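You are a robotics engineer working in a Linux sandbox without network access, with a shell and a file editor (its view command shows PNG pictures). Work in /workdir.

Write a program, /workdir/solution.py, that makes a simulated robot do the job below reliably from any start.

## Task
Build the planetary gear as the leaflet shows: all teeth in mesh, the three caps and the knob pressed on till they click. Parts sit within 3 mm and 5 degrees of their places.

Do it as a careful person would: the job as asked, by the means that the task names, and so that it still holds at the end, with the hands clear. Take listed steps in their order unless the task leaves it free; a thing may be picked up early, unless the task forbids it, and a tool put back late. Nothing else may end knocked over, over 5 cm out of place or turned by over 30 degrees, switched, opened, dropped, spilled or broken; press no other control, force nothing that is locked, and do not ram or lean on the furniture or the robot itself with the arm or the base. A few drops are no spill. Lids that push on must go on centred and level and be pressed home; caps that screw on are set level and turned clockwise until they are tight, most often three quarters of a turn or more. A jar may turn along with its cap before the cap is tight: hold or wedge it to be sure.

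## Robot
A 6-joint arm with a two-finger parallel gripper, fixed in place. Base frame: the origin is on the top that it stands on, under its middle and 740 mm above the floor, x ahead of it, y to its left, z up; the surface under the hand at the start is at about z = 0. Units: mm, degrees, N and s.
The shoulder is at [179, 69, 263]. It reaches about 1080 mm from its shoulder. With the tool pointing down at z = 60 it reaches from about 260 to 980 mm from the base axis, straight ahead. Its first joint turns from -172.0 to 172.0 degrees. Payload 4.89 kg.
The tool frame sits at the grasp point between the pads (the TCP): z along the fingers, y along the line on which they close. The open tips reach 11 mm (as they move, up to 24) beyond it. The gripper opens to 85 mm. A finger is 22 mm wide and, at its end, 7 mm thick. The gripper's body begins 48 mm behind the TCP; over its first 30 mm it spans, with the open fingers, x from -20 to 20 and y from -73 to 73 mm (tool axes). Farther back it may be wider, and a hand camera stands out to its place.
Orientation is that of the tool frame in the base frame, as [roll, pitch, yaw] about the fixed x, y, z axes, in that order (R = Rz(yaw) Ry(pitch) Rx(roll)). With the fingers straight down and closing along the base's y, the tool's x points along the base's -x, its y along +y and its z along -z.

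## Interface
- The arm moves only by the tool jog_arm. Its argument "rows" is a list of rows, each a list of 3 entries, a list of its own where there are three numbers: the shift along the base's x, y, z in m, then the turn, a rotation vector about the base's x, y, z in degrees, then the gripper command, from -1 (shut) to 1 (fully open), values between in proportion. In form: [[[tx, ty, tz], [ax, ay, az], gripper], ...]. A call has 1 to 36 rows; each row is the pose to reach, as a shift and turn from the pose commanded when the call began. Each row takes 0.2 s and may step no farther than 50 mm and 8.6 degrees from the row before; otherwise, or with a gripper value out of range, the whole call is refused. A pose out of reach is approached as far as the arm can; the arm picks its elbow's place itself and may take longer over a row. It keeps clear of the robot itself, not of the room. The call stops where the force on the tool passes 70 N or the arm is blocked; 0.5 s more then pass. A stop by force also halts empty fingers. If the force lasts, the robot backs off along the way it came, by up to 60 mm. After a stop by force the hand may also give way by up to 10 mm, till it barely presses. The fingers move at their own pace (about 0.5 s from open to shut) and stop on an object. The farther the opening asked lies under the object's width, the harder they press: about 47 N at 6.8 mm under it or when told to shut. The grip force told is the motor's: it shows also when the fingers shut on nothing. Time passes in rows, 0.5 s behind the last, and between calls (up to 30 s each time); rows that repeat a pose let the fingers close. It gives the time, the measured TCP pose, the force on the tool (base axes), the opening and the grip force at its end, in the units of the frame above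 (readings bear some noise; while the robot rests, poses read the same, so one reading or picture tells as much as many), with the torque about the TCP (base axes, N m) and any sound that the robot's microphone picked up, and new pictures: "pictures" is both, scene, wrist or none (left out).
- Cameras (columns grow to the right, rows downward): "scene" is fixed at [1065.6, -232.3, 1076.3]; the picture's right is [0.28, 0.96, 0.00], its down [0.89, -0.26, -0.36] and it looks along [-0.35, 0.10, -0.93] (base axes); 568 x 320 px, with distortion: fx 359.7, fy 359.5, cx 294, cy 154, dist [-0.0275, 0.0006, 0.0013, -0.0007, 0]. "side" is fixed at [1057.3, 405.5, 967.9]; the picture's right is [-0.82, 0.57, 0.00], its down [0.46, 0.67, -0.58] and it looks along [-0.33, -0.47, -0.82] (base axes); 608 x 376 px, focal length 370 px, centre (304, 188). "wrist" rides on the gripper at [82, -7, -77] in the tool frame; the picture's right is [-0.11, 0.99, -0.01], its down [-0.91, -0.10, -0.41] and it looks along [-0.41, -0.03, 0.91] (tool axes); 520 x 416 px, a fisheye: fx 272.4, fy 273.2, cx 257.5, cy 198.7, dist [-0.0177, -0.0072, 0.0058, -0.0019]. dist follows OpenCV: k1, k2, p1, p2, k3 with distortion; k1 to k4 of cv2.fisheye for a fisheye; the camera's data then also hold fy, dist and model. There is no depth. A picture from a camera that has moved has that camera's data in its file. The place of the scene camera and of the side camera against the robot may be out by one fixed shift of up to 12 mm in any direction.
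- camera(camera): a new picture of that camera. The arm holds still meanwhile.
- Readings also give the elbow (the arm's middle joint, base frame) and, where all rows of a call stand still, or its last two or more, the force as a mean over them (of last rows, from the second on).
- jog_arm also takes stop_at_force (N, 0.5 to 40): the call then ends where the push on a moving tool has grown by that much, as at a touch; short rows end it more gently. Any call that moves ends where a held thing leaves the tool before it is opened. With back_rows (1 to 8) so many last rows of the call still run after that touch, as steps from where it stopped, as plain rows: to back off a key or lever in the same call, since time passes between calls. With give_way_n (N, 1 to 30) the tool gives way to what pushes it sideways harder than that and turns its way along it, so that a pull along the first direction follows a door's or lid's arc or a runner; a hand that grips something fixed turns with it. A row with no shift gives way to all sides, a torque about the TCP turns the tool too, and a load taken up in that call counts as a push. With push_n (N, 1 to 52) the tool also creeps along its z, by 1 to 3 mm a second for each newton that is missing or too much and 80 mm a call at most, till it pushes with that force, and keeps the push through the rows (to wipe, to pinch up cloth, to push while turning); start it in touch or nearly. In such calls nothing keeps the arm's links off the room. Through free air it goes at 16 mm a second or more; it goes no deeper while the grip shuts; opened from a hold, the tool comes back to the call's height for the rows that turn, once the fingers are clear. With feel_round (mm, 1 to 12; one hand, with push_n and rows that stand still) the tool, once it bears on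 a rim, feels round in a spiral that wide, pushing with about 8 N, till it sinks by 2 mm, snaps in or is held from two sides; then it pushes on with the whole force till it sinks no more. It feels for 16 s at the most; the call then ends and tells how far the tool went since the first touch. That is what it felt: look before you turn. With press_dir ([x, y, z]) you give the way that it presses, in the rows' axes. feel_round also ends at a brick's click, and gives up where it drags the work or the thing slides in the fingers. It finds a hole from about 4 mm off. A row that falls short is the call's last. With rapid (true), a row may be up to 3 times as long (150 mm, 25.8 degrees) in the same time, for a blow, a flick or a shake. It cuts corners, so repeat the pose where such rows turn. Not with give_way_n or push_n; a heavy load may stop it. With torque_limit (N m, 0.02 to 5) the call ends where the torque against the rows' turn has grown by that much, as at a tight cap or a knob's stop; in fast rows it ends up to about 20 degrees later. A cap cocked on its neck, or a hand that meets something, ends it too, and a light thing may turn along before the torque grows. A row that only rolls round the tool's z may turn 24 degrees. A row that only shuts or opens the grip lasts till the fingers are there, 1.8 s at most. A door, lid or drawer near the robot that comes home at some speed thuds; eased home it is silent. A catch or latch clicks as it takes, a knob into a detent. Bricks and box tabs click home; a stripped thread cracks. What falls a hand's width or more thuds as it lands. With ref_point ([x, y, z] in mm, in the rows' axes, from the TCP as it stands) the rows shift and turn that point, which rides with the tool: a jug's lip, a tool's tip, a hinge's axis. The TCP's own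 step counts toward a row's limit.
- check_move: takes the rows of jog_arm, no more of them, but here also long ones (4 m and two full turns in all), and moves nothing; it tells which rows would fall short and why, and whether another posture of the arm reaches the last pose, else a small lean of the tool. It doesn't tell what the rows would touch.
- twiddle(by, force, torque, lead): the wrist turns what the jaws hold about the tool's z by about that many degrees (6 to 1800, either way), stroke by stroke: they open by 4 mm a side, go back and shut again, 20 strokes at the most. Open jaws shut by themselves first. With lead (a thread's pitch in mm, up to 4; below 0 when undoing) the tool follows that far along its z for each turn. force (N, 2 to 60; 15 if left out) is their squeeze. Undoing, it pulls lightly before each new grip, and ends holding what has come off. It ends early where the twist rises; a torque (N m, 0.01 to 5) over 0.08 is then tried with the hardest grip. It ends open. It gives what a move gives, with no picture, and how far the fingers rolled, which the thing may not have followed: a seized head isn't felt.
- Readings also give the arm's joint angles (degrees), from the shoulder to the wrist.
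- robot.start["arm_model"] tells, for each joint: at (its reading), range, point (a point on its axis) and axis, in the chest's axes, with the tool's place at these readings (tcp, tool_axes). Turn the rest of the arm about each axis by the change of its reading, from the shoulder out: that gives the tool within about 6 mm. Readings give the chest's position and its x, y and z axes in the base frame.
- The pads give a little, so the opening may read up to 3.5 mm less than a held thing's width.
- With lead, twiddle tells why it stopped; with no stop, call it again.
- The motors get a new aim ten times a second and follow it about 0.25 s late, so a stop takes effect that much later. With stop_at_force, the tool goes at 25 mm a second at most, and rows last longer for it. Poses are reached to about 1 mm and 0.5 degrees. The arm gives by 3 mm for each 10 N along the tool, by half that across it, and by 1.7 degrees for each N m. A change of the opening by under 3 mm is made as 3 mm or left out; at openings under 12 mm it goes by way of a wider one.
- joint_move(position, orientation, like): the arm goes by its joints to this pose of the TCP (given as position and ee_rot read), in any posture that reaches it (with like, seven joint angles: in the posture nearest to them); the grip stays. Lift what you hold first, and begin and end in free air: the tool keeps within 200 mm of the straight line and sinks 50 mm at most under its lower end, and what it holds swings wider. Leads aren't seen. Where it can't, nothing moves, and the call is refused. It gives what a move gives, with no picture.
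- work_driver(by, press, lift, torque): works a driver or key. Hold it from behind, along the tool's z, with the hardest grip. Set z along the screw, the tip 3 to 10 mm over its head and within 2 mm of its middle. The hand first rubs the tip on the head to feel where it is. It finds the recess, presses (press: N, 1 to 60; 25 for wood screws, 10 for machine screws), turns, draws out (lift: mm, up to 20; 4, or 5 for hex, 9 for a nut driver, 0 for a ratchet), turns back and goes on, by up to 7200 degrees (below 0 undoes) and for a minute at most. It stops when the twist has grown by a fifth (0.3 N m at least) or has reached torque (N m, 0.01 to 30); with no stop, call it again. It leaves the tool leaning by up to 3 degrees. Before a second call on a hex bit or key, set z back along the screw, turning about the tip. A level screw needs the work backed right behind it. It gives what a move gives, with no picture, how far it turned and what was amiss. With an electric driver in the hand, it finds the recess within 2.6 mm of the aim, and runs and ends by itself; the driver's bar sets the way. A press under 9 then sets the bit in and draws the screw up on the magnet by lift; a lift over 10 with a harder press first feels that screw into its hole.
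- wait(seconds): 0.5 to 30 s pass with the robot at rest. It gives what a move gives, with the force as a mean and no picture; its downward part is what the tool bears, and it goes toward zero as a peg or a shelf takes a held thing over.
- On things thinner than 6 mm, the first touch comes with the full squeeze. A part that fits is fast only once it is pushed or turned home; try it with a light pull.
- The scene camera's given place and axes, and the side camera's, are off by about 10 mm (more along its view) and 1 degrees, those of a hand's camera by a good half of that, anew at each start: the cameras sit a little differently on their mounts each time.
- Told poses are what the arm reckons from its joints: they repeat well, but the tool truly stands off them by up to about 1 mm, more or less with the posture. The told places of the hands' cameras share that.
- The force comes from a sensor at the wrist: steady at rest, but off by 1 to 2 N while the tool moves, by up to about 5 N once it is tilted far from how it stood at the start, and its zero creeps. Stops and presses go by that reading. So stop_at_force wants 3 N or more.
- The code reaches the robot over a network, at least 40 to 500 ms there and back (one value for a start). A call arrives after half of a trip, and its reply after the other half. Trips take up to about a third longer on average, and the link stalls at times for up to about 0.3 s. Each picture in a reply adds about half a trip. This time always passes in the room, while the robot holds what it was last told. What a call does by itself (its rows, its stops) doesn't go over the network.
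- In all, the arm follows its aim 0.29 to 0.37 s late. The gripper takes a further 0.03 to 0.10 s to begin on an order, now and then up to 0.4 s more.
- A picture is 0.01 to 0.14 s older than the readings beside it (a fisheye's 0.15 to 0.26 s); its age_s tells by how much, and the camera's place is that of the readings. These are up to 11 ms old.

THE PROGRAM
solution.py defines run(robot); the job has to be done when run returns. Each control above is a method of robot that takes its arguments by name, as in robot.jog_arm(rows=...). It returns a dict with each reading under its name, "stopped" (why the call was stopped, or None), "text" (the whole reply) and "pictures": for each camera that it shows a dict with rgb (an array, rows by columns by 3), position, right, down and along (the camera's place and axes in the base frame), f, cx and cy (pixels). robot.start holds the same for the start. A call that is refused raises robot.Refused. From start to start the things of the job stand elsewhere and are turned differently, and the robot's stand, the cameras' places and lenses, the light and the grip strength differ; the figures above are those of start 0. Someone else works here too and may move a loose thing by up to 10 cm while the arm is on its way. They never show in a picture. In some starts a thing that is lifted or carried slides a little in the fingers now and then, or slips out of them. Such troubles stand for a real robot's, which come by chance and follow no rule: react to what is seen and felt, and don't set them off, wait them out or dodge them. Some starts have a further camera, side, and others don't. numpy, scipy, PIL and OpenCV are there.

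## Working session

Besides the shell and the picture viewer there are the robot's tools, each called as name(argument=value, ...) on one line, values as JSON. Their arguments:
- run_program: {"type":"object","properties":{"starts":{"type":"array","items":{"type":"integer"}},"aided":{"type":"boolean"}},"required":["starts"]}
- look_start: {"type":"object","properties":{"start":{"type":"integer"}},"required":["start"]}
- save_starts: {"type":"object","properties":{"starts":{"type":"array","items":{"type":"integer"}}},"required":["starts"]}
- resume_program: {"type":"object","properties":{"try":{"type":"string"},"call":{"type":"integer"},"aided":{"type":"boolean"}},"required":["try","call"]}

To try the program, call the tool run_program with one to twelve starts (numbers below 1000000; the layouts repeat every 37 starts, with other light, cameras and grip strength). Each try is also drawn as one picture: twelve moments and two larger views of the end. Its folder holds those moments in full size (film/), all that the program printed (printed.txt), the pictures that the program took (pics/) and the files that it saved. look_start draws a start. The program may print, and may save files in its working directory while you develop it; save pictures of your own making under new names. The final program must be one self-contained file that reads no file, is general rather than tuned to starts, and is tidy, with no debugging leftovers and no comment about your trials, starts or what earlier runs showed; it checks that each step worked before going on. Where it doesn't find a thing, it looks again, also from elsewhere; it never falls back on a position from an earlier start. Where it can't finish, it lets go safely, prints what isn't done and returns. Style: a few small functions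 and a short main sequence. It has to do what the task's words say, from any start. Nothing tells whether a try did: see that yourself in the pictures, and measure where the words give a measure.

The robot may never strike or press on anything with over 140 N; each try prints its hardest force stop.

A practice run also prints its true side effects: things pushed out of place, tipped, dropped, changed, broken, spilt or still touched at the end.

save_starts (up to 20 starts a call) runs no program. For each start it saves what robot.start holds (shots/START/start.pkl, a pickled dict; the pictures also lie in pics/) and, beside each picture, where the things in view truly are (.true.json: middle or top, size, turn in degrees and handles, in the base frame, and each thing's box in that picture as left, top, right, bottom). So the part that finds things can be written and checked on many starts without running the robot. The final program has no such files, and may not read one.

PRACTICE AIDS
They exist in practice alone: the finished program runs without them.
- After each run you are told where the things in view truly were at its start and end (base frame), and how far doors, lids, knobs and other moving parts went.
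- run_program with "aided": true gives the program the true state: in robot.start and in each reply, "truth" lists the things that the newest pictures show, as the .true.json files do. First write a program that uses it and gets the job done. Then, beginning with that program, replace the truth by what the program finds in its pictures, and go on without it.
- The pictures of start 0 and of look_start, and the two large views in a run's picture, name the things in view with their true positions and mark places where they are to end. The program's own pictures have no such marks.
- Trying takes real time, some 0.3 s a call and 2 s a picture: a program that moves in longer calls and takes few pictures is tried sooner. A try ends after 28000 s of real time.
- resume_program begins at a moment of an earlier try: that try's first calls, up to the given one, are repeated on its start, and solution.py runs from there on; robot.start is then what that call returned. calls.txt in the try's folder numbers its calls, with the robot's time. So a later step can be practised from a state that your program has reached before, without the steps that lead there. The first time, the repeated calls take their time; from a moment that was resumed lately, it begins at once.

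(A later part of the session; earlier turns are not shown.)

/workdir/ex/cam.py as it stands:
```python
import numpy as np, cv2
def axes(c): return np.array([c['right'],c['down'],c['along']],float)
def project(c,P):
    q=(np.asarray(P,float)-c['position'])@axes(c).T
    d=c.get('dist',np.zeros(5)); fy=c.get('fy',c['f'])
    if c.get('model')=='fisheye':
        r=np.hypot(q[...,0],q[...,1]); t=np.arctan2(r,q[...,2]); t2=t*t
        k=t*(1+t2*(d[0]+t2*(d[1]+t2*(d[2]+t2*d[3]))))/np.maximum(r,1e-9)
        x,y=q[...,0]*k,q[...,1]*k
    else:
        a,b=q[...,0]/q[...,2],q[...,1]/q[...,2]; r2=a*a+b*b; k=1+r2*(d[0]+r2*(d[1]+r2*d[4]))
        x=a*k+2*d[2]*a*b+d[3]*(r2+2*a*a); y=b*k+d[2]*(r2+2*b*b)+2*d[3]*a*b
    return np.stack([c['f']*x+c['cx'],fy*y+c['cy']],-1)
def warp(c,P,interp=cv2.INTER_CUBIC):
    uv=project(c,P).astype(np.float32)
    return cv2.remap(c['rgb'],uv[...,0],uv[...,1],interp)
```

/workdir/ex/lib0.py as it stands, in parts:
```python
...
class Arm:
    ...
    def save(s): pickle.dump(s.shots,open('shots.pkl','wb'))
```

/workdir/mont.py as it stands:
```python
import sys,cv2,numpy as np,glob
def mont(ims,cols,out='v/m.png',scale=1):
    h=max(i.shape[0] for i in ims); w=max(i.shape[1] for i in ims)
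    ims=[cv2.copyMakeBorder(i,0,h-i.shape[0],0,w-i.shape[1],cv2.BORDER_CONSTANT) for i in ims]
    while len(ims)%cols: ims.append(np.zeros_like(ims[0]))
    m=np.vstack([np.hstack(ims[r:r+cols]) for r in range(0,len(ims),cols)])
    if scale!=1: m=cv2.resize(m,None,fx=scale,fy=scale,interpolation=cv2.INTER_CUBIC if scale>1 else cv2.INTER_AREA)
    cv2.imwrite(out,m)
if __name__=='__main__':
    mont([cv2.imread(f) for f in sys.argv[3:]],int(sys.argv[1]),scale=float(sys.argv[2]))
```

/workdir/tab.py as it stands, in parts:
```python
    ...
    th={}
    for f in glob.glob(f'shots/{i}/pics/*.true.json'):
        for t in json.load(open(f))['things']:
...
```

View /workdir/v/m.png

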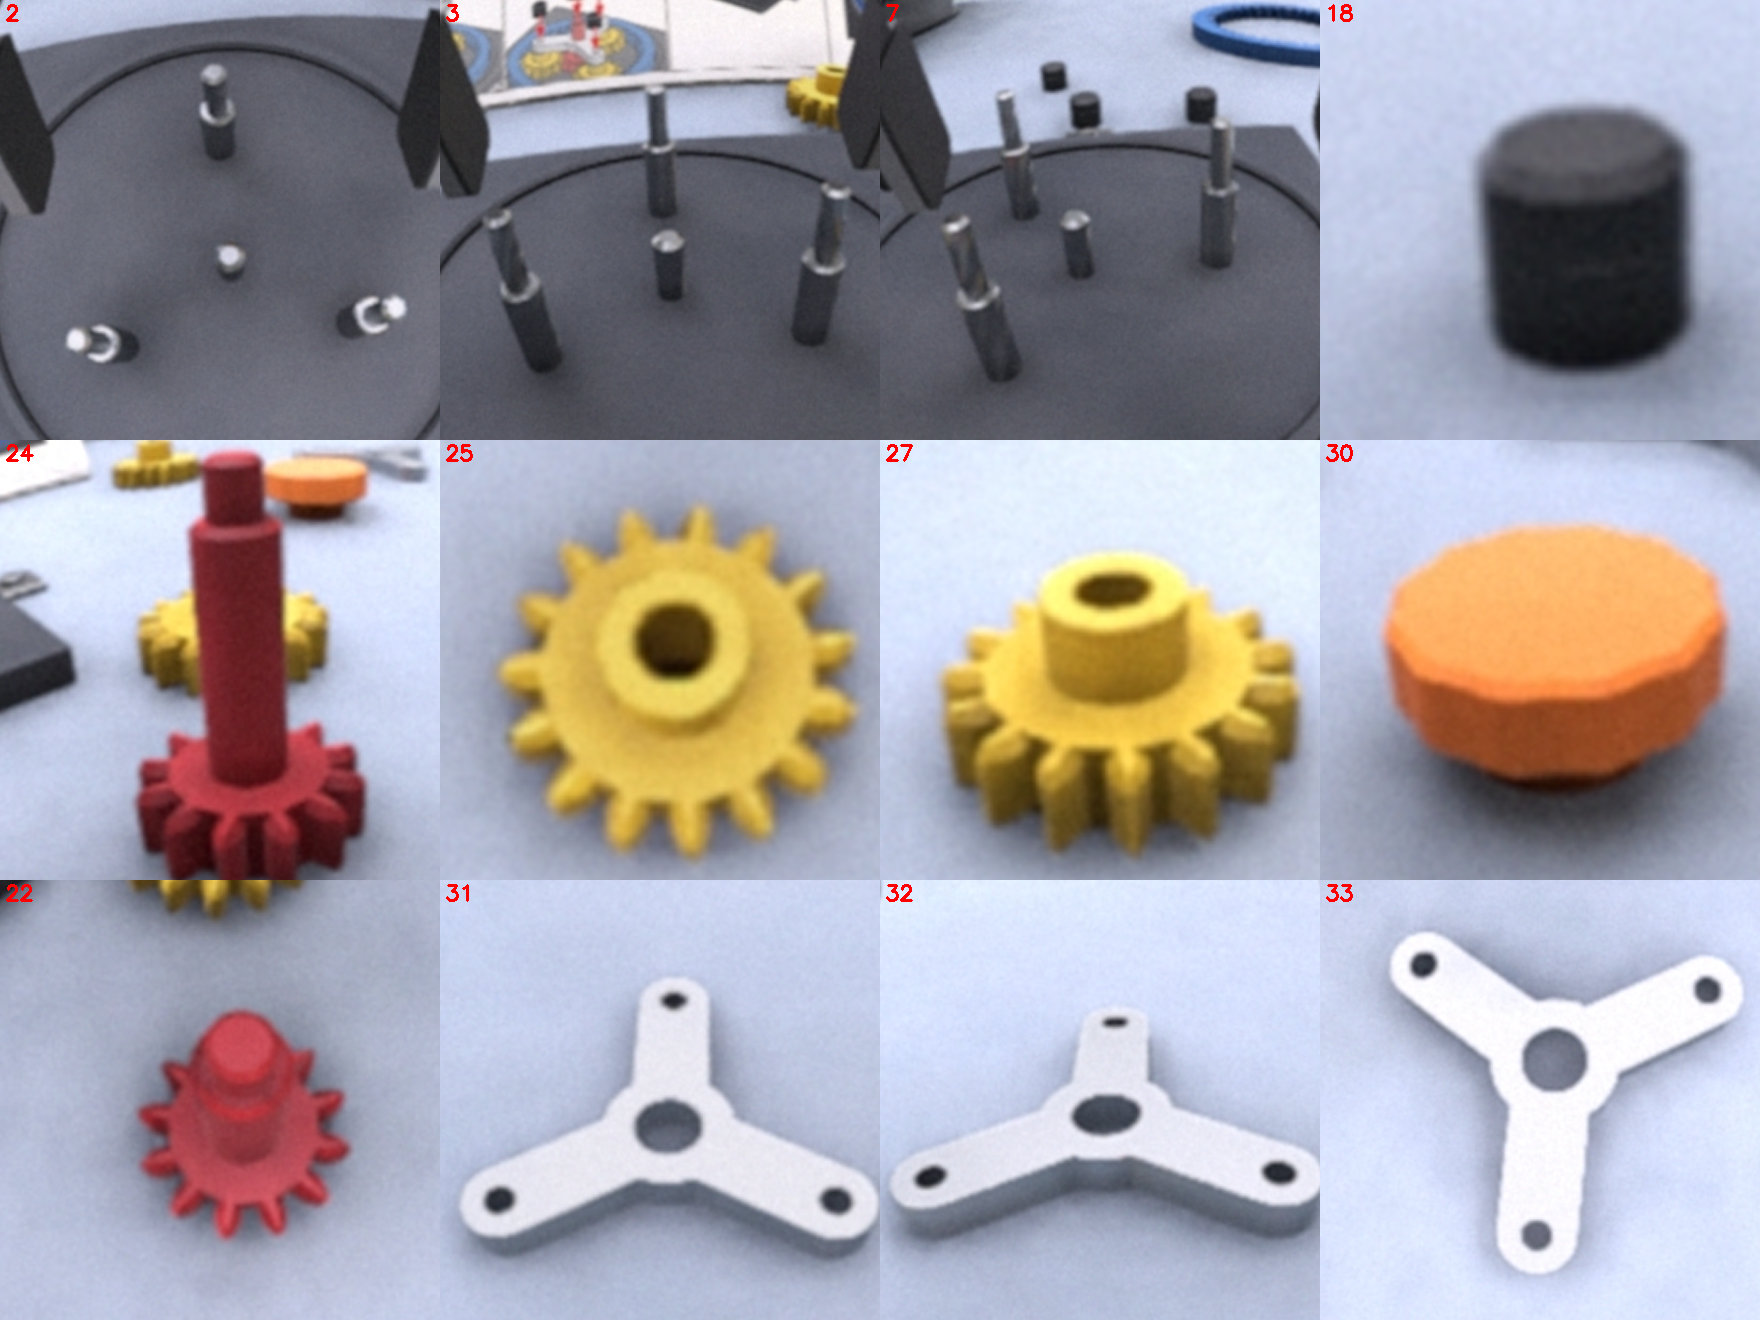

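```bash
cd /workdir; cat > ex/fit.py <<'E'
import numpy as np, cv2, pickle
from scipy.spatial.transform import Rotation as Rot
from scipy.optimize import least_squares
from scipy.ndimage import map_coordinates
from cam import project as proj0, axes
def T(p=(0,0,0),rv=(0,0,0)):
    M=np.eye(4); M[:3,:3]=Rot.from_rotvec(rv,degrees=True).as_matrix(); M[:3,3]=p; return M
def ap(M,P): return np.asarray(P,float)@M[:3,:3].T+M[:3,3]
inv=np.linalg.inv
def tool(L):
    M=np.eye(4); M[:3,:3]=Rot.from_euler('xyz',L['ee_rot'],degrees=True).as_matrix(); M[:3,3]=L['position']; return M
def campose(c):
    M=np.eye(4); M[:3,:3]=Rot.from_matrix(axes(c).T).as_matrix(); M[:3,3]=c['position']; return M
def withpose(c,M):
    return dict(c,position=M[:3,3],right=M[:3,0],down=M[:3,1],along=M[:3,2])
def circ(r,z,c=(0,0),n=60):
    a=np.linspace(0,2*np.pi,n,endpoint=False); return np.c_[c[0]+r*np.cos(a),c[1]+r*np.sin(a),np.full(n,z)]
def rays(c,uv):
    uv=np.asarray(uv,float).reshape(-1,2); x=(uv[:,0]-c['cx'])/c['f']; y=(uv[:,1]-c['cy'])/c.get('fy',c['f'])
    if c.get('model')=='fisheye':
        d=c['dist']; r=np.hypot(x,y); t=r.copy()
        for _ in range(10): t2=t*t; t=r/(1+t2*(d[0]+t2*(d[1]+t2*(d[2]+t2*d[3]))))
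        q=np.c_[x/r*np.sin(t),y/r*np.sin(t),np.cos(t)]
    else:
        u=cv2.undistortPoints(np.c_[x,y][:,None],np.eye(3),np.array(c.get('dist',np.zeros(5)),float))[:,0]; q=np.c_[u,np.ones(len(u))]
    return q@axes(c)
def hit(c,uv,z):
    d=rays(c,uv); return c['position']+d*((z-c['position'][2])/d[:,2])[:,None]
def ortho(c,ctr,half,res,yaw=0):
    g=np.arange(-half,half+1e-6,res); X,Y=np.meshgrid(g,-g); P=ap(T(ctr,(0,0,yaw)),np.stack([X,Y,0*X],-1))
    uv=proj0(c,P).astype(np.float32); return cv2.remap(c['rgb'],uv[...,0],uv[...,1],cv2.INTER_CUBIC)[...,::-1].copy()
E
python3 - <<'E'
import sys; sys.path.insert(0,'ex')
from fit import *
from mont import mont
S=pickle.load(open('runs/004_start33/shots.pkl','rb'))
X=[inv(tool(L))@campose(L['pictures']['wrist']) for n,L in S]
print(np.mean([x[:3,3] for x in X],0),np.std([x[:3,3] for x in X],0),np.std([Rot.from_matrix(x[:3,:3]@X[0][:3,:3].T).as_rotvec(degrees=True) for x in X],0))
mont([ortho(S[i][1]['pictures']['wrist'],(312,-520,7),130,.5) for i in (1,5,13)],3)
E
```

```text
[ 79.78286312  -3.36320175 -75.43386163] [0.12767192 0.16098078 0.15469239] [0.03785188 0.03701715 0.03371607]
```

View /workdir/v/m.png

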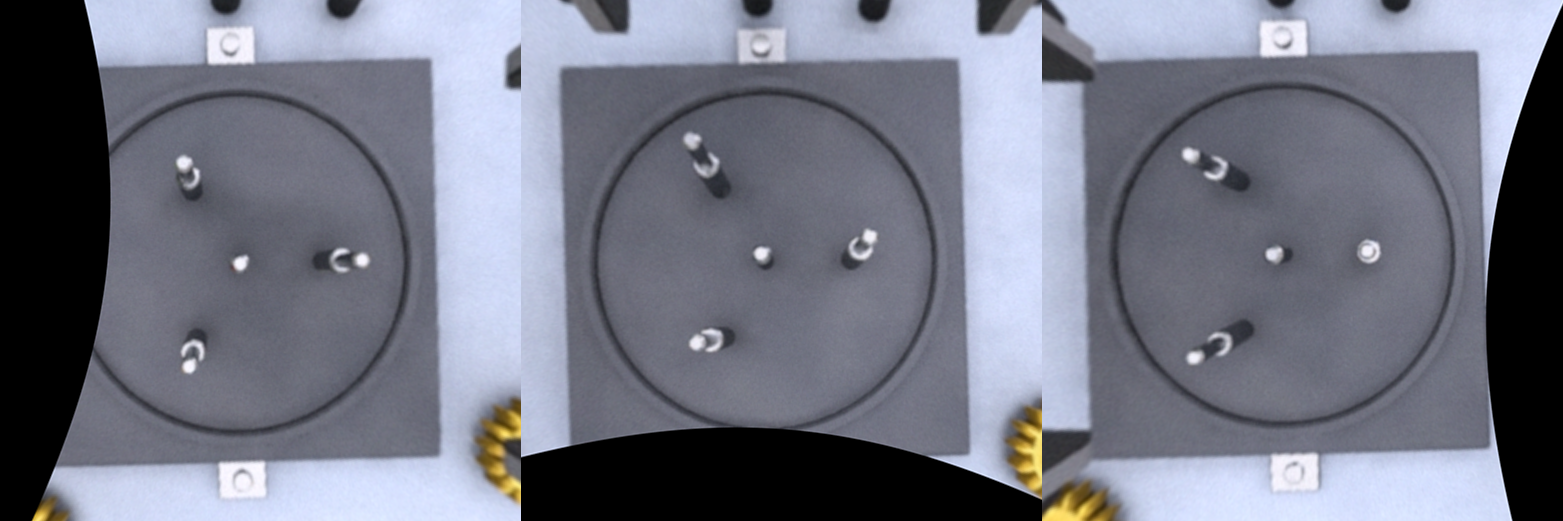

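```bash
cd /workdir; cat > ex/cal1.py <<'E'
import sys; sys.path.insert(0,'ex')
from fit import *
S=pickle.load(open('runs/004_start33/shots.pkl','rb'))
C=[L['pictures']['wrist'] for n,L in S]
X0=inv(tool(S[0][1]))@campose(C[0])
def cam(i,x): return withpose(C[i],campose(C[i])@inv(X0)@T(x[:3],x[3:6])@X0)
t=np.linspace(-.95,.95,50); t=t[abs(t)>.2]
U=[];N=[]
for k in range(4):
    R=T(rv=(0,0,90*k)); U.append(ap(R,np.c_[t*0+1,t,t*0])); N.append(ap(R,np.c_[t*0+1,t*0,t*0]))
U=np.vstack(U);N=np.vstack(N)
def pts(x,low): return ap(T(x[6:9],(x[12],x[13],x[9])),U*x[10]-np.outer(low,[0,0,x[11]]))
x=np.array([0,0,0,0,0,0,300,-517,7,1.5,100,11,0,0.])
if __name__=='__main__':
  for rng in (14,8,4,3,3):
    obs=[]
    for i in range(16):
        c=cam(i,x); B=T(x[6:9],(0,0,x[9])); low=(N@ap(inv(B),c['position']))>x[10]
        P=pts(x,low); u=proj0(c,P); tg=proj0(c,P+np.cross([0,0,1],N@B[:3,:3].T))-u; n=np.c_[tg[:,1],-tg[:,0]]; n/=np.linalg.norm(n,axis=1)[:,None]
        n*=np.sign(((proj0(c,P+N@B[:3,:3].T)-u)*n).sum(1))[:,None]
        s=np.arange(-rng,rng+.01,.1); q=u[:,None]+n[:,None]*s[None,:,None]
        g=cv2.GaussianBlur(c['rgb'].astype(np.float32).mean(2),(0,0),.7)
        v=map_coordinates(g,[q[...,1],q[...,0]],order=3); d=np.gradient(v,axis=1)*10; k=d.argmax(1)
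        ok=(d.max(1)>8)&(k>0)&(k<len(s)-1)&(u[:,0]>20)&(u[:,0]<500)&(u[:,1]>rng+2)&(u[:,1]<380)
        obs.append((low,ok,u+n*s[k][:,None],n))
    def res(x,each=False):
        r=[((proj0(cam(i,x),pts(x,low))-u)*n).sum(1)[ok] for i,(low,ok,u,n) in enumerate(obs)]
        return r if each else np.concatenate(r)
    x=least_squares(res,x,loss='cauchy',f_scale=rng/6).x
    print(x.round(2),np.median(abs(res(x))))
  print([(len(r),round(np.median(abs(r)),2)) for r in res(x,True)])
  for i,(low,ok,u,n) in enumerate(obs):
    f=lambda d:((proj0(cam(i,x),pts(x,low)+d)-u)*n).sum(1)[ok]
    r=least_squares(f,np.zeros(3),loss='cauchy',f_scale=.3); print(i,r.x.round(2),np.median(abs(r.fun)).round(2))
  np.save('ex/x33.npy',x)
E
python3 ex/cal1.py
```

```text
[-1.4000e+00  2.9100e+00 -5.9000e-01  3.9000e-01  1.0000e-02 -9.0000e-02
  3.0186e+02 -5.1937e+02  6.3500e+00  1.7100e+00  1.0045e+02  9.0500e+00
 -5.0000e-02  5.0000e-02] 0.18895678967372942
[-1.3400e+00  2.9600e+00 -7.2000e-01  4.1000e-01  1.0000e-02 -8.0000e-02
  3.0187e+02 -5.1937e+02  6.3900e+00  1.7000e+00  1.0048e+02  9.1000e+00
 -5.0000e-02  6.0000e-02] 0.17872363202560432
[-1.3300e+00  2.9700e+00 -7.8000e-01  4.1000e-01  0.0000e+00 -8.0000e-02
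  3.0188e+02 -5.1937e+02  6.4500e+00  1.7000e+00  1.0048e+02  9.1900e+00
 -5.0000e-02  7.0000e-02] 0.186397046879969
[-1.3300e+00  2.9700e+00 -7.9000e-01  4.1000e-01  0.0000e+00 -8.0000e-02
  3.0188e+02 -5.1937e+02  6.4500e+00  1.7000e+00  1.0048e+02  9.1900e+00
 -4.0000e-02  7.0000e-02] 0.19419236988205166
[-1.3300e+00  2.9700e+00 -7.9000e-01  4.1000e-01  0.0000e+00 -8.0000e-02
  3.0188e+02 -5.1937e+02  6.4500e+00  1.7000e+00  1.0048e+02  9.1900e+00
 -4.0000e-02  7.0000e-02] 0.19850207939809056
[(129, np.float64(0.1)), (109, np.float64(0.1)), (134, np.float64(0.3)), (137, np.float64(0.3)), (137, np.float64(0.1)), (118, np.float64(0.1)), (114, np.float64(0.2)), (138, np.float64(0.2)), (134, np.float64(0.1)), (124, np.float64(0.2)), (109, np.float64(0.2)), (138, np.float64(0.15)), (131, np.float64(0.2)), (135, np.float64(0.2)), (92, np.float64(0.1)), (129, np.float64(0.2))]
0 [ 0.12 -0.02  0.01] 0.09
1 [-0.14 -0.04  0.1 ] 0.1
2 [ 0.18 -0.03  0.36] 0.11
3 [ 0.01  0.21 -0.03] 0.13
4 [-0.08  0.02  0.17] 0.08
5 [ 0.   -0.02  0.11] 0.07
6 [ 0.17 -0.2  -0.13] 0.07
7 [-0.28  0.05 -0.03] 0.11
8 [-0.01  0.08  0.07] 0.07
9 [-0.27 -0.15 -0.21] 0.09
10 [-0.07 -0.09 -0.15] 0.1
11 [ 0.12 -0.05 -0.16] 0.1
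12 [ 0.08 -0.15 -0.14] 0.12
13 [-0.15  0.16 -0.15] 0.11
14 [ 0.03  0.01 -0.1 ] 0.12
15 [ 0.13 -0.28  0.21] 0.11
```

```bash
cd /workdir; python3 - <<'E'
import json,glob,numpy as np
np.set_printoptions(suppress=True,precision=2,linewidth=150)
names=['ring gear','planet gear','sun gear','planet carrier','axle cap','drive knob']
A=[]
for i in range(37):
    th={t['name']:t for f in glob.glob(f'shots/{i}/pics/*.true.json') for t in json.load(open(f))['things']}
    A.append([th[n]['size'] for n in names])
A=np.array(A); s=A[:,0,0]/156
for _ in range(3):
    M=(A/s[:,None,None]).mean(0); s=(A*M).sum((1,2))/(M*M).sum()
print(dict(zip(names,M.round(2).tolist()))); print(s.round(3))
import sys; sys.path.insert(0,'ex')
from cal1 import *
from mont import mont
x=np.load('ex/x33.npy')
def vert(i,ctr,half,res,zc):
    c=cam(i,x); d=np.array(ctr)-c['position']; a=np.degrees(np.arctan2(d[1],d[0]))
    g=np.arange(-half,half+1e-6,res); X,Z=np.meshgrid(g,-g); P=ap(T(ctr,(0,0,a)),np.stack([0*X,-X,Z+zc],-1))
    uv=proj0(c,P).astype(np.float32); im=cv2.remap(c['rgb'],uv[...,0],uv[...,1],cv2.INTER_CUBIC)[...,::-1].copy()
    for z in range(-10,80,5):
        v=int((half-(z-zc))/res); cv2.line(im,(0,v),(25,v),(0,255,0)); cv2.putText(im,str(z),(26,v+4),0,.4,(0,255,0))
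        for xx in range(-30,31,5): cv2.circle(im,(int((half+xx)/res),v),1,(0,255,0),-1)
    return im
B=T(x[6:9],(0,0,x[9]))
ims=[vert(3,ap(B,[-21.4,37.1,0]),30,.12,24),vert(7,ap(B,[-21.4,-37.1,0]),30,.12,24),vert(11,ap(B,[0,0,0]),15,.06,8),vert(24,(120,-625,-4.7),40,.16,35),vert(24,(308,-782,-4.7),30,.12,15),vert(27,(448,-765,-4.7),30,.12,15)]
mont(ims,3)
E
```

```text
{'ring gear': [156.0, 156.0, 14.02], 'planet gear': [50.06, 50.25, 26.0], 'sun gear': [41.4, 41.4, 67.89], 'planet carrier': [87.47, 78.4, 10.06], 'axle cap': [16.07, 16.07, 16.07], 'drive knob': [46.04, 46.04, 23.95]}
[0.96 0.98 0.94 1.06 1.05 0.99 1.06 0.96 1.04 0.99 1.04 1.01 0.97 0.95 1.04 1.03 0.93 0.98 0.97 1.01 1.   1.01 1.   0.95 0.97 1.   1.03 1.07 0.95
 0.95 1.05 0.99 1.06 1.06 0.99 0.94 1.06]
```

View /workdir/v/m.png

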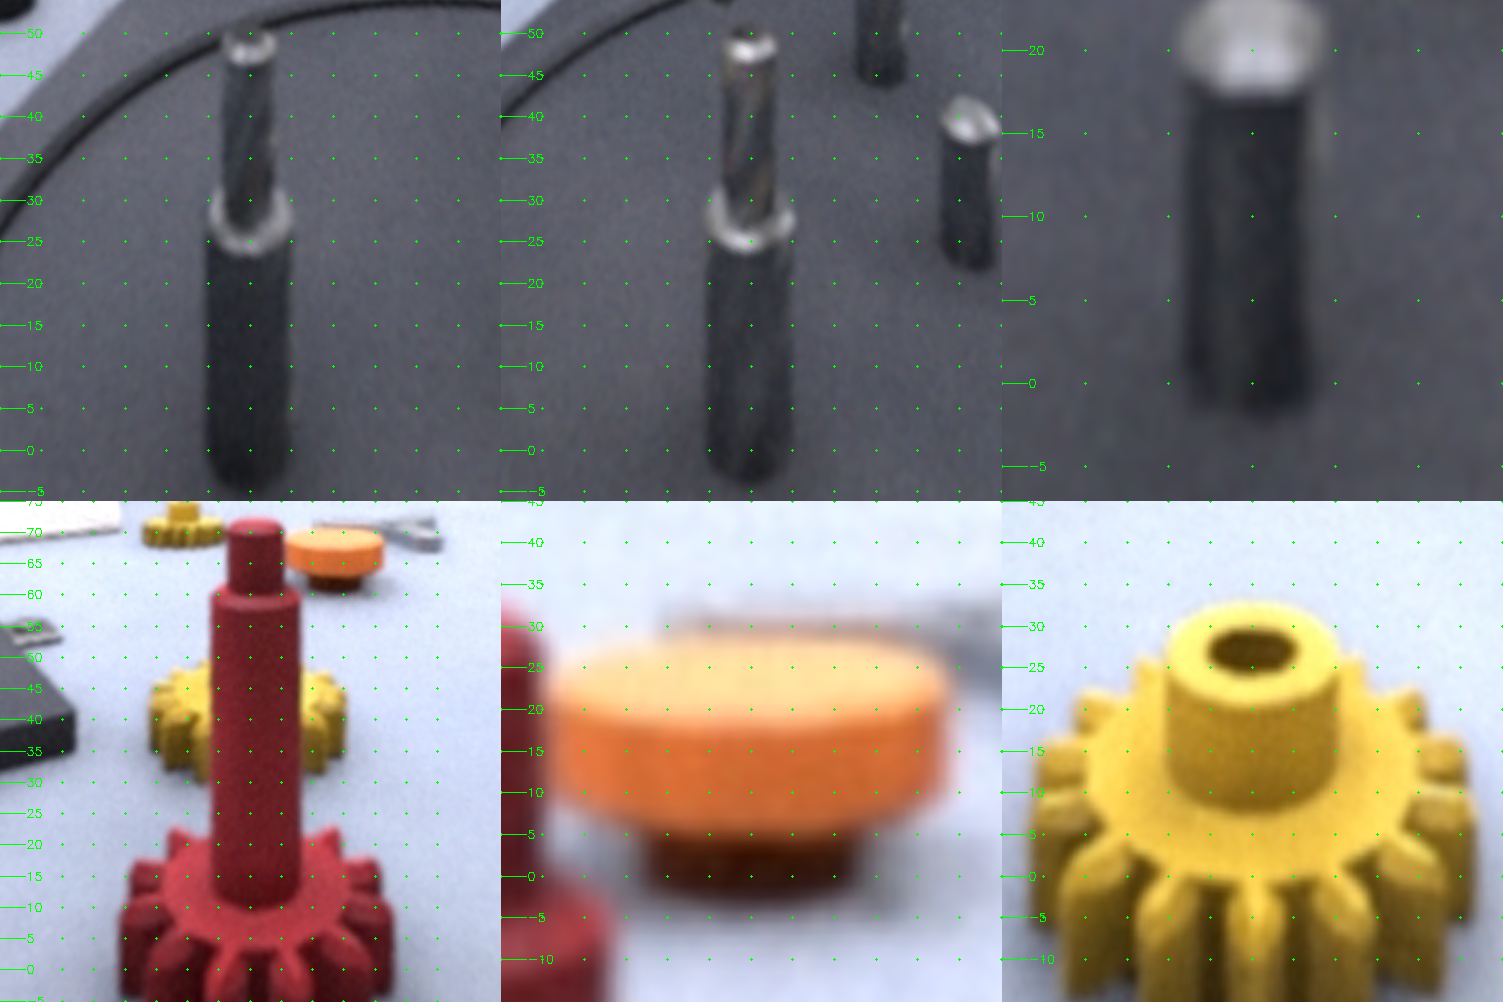

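```bash
cd /workdir; python3 - <<'E'
import sys; sys.path.insert(0,'ex')
from cal1 import *
from mont import mont
x=np.load('ex/x33.npy'); s=1.0575
def top(c,ctr,yaw,half,off=(0,0),st=5,s=s):
    res=half/250
    im=ortho(c,ap(T(ctr,(0,0,yaw)),[off[0]*s,off[1]*s,0]),half*s,res*s,yaw)[:500,:500].copy()
    for a in range(-400,400,st):
        u=int((half+a-off[0])/res); v=int((half-a+off[1])/res)
        cv2.putText(im,str(a),(u-8,12),0,.35,(0,0,255)); cv2.putText(im,str(a),(0,v+4),0,.35,(0,0,255))
        for b in range(-400,400,st): cv2.circle(im,(u,int((half-b+off[1])/res)),1,(0,255,0),-1)
    return im
ims=[top(cam(19,x),(457,-206,10.2),110,25,(0,-68)),top(cam(20,x),(457,-206,10.2),110,25,(25,62)),top(cam(25,x),(448,-765,10),-167,30),top(cam(33,x),(398,-904,5.8),-161,55)]
for k,cn in ((5,'scene'),(2,'side')):
    d=pickle.load(open(f'shots/{k}/start.pkl','rb')); ims.append(top(d['pictures'][cn],(0,0,100),0,300,st=50,s=1))
mont(ims,3)
E
```

```text
(no output)
```

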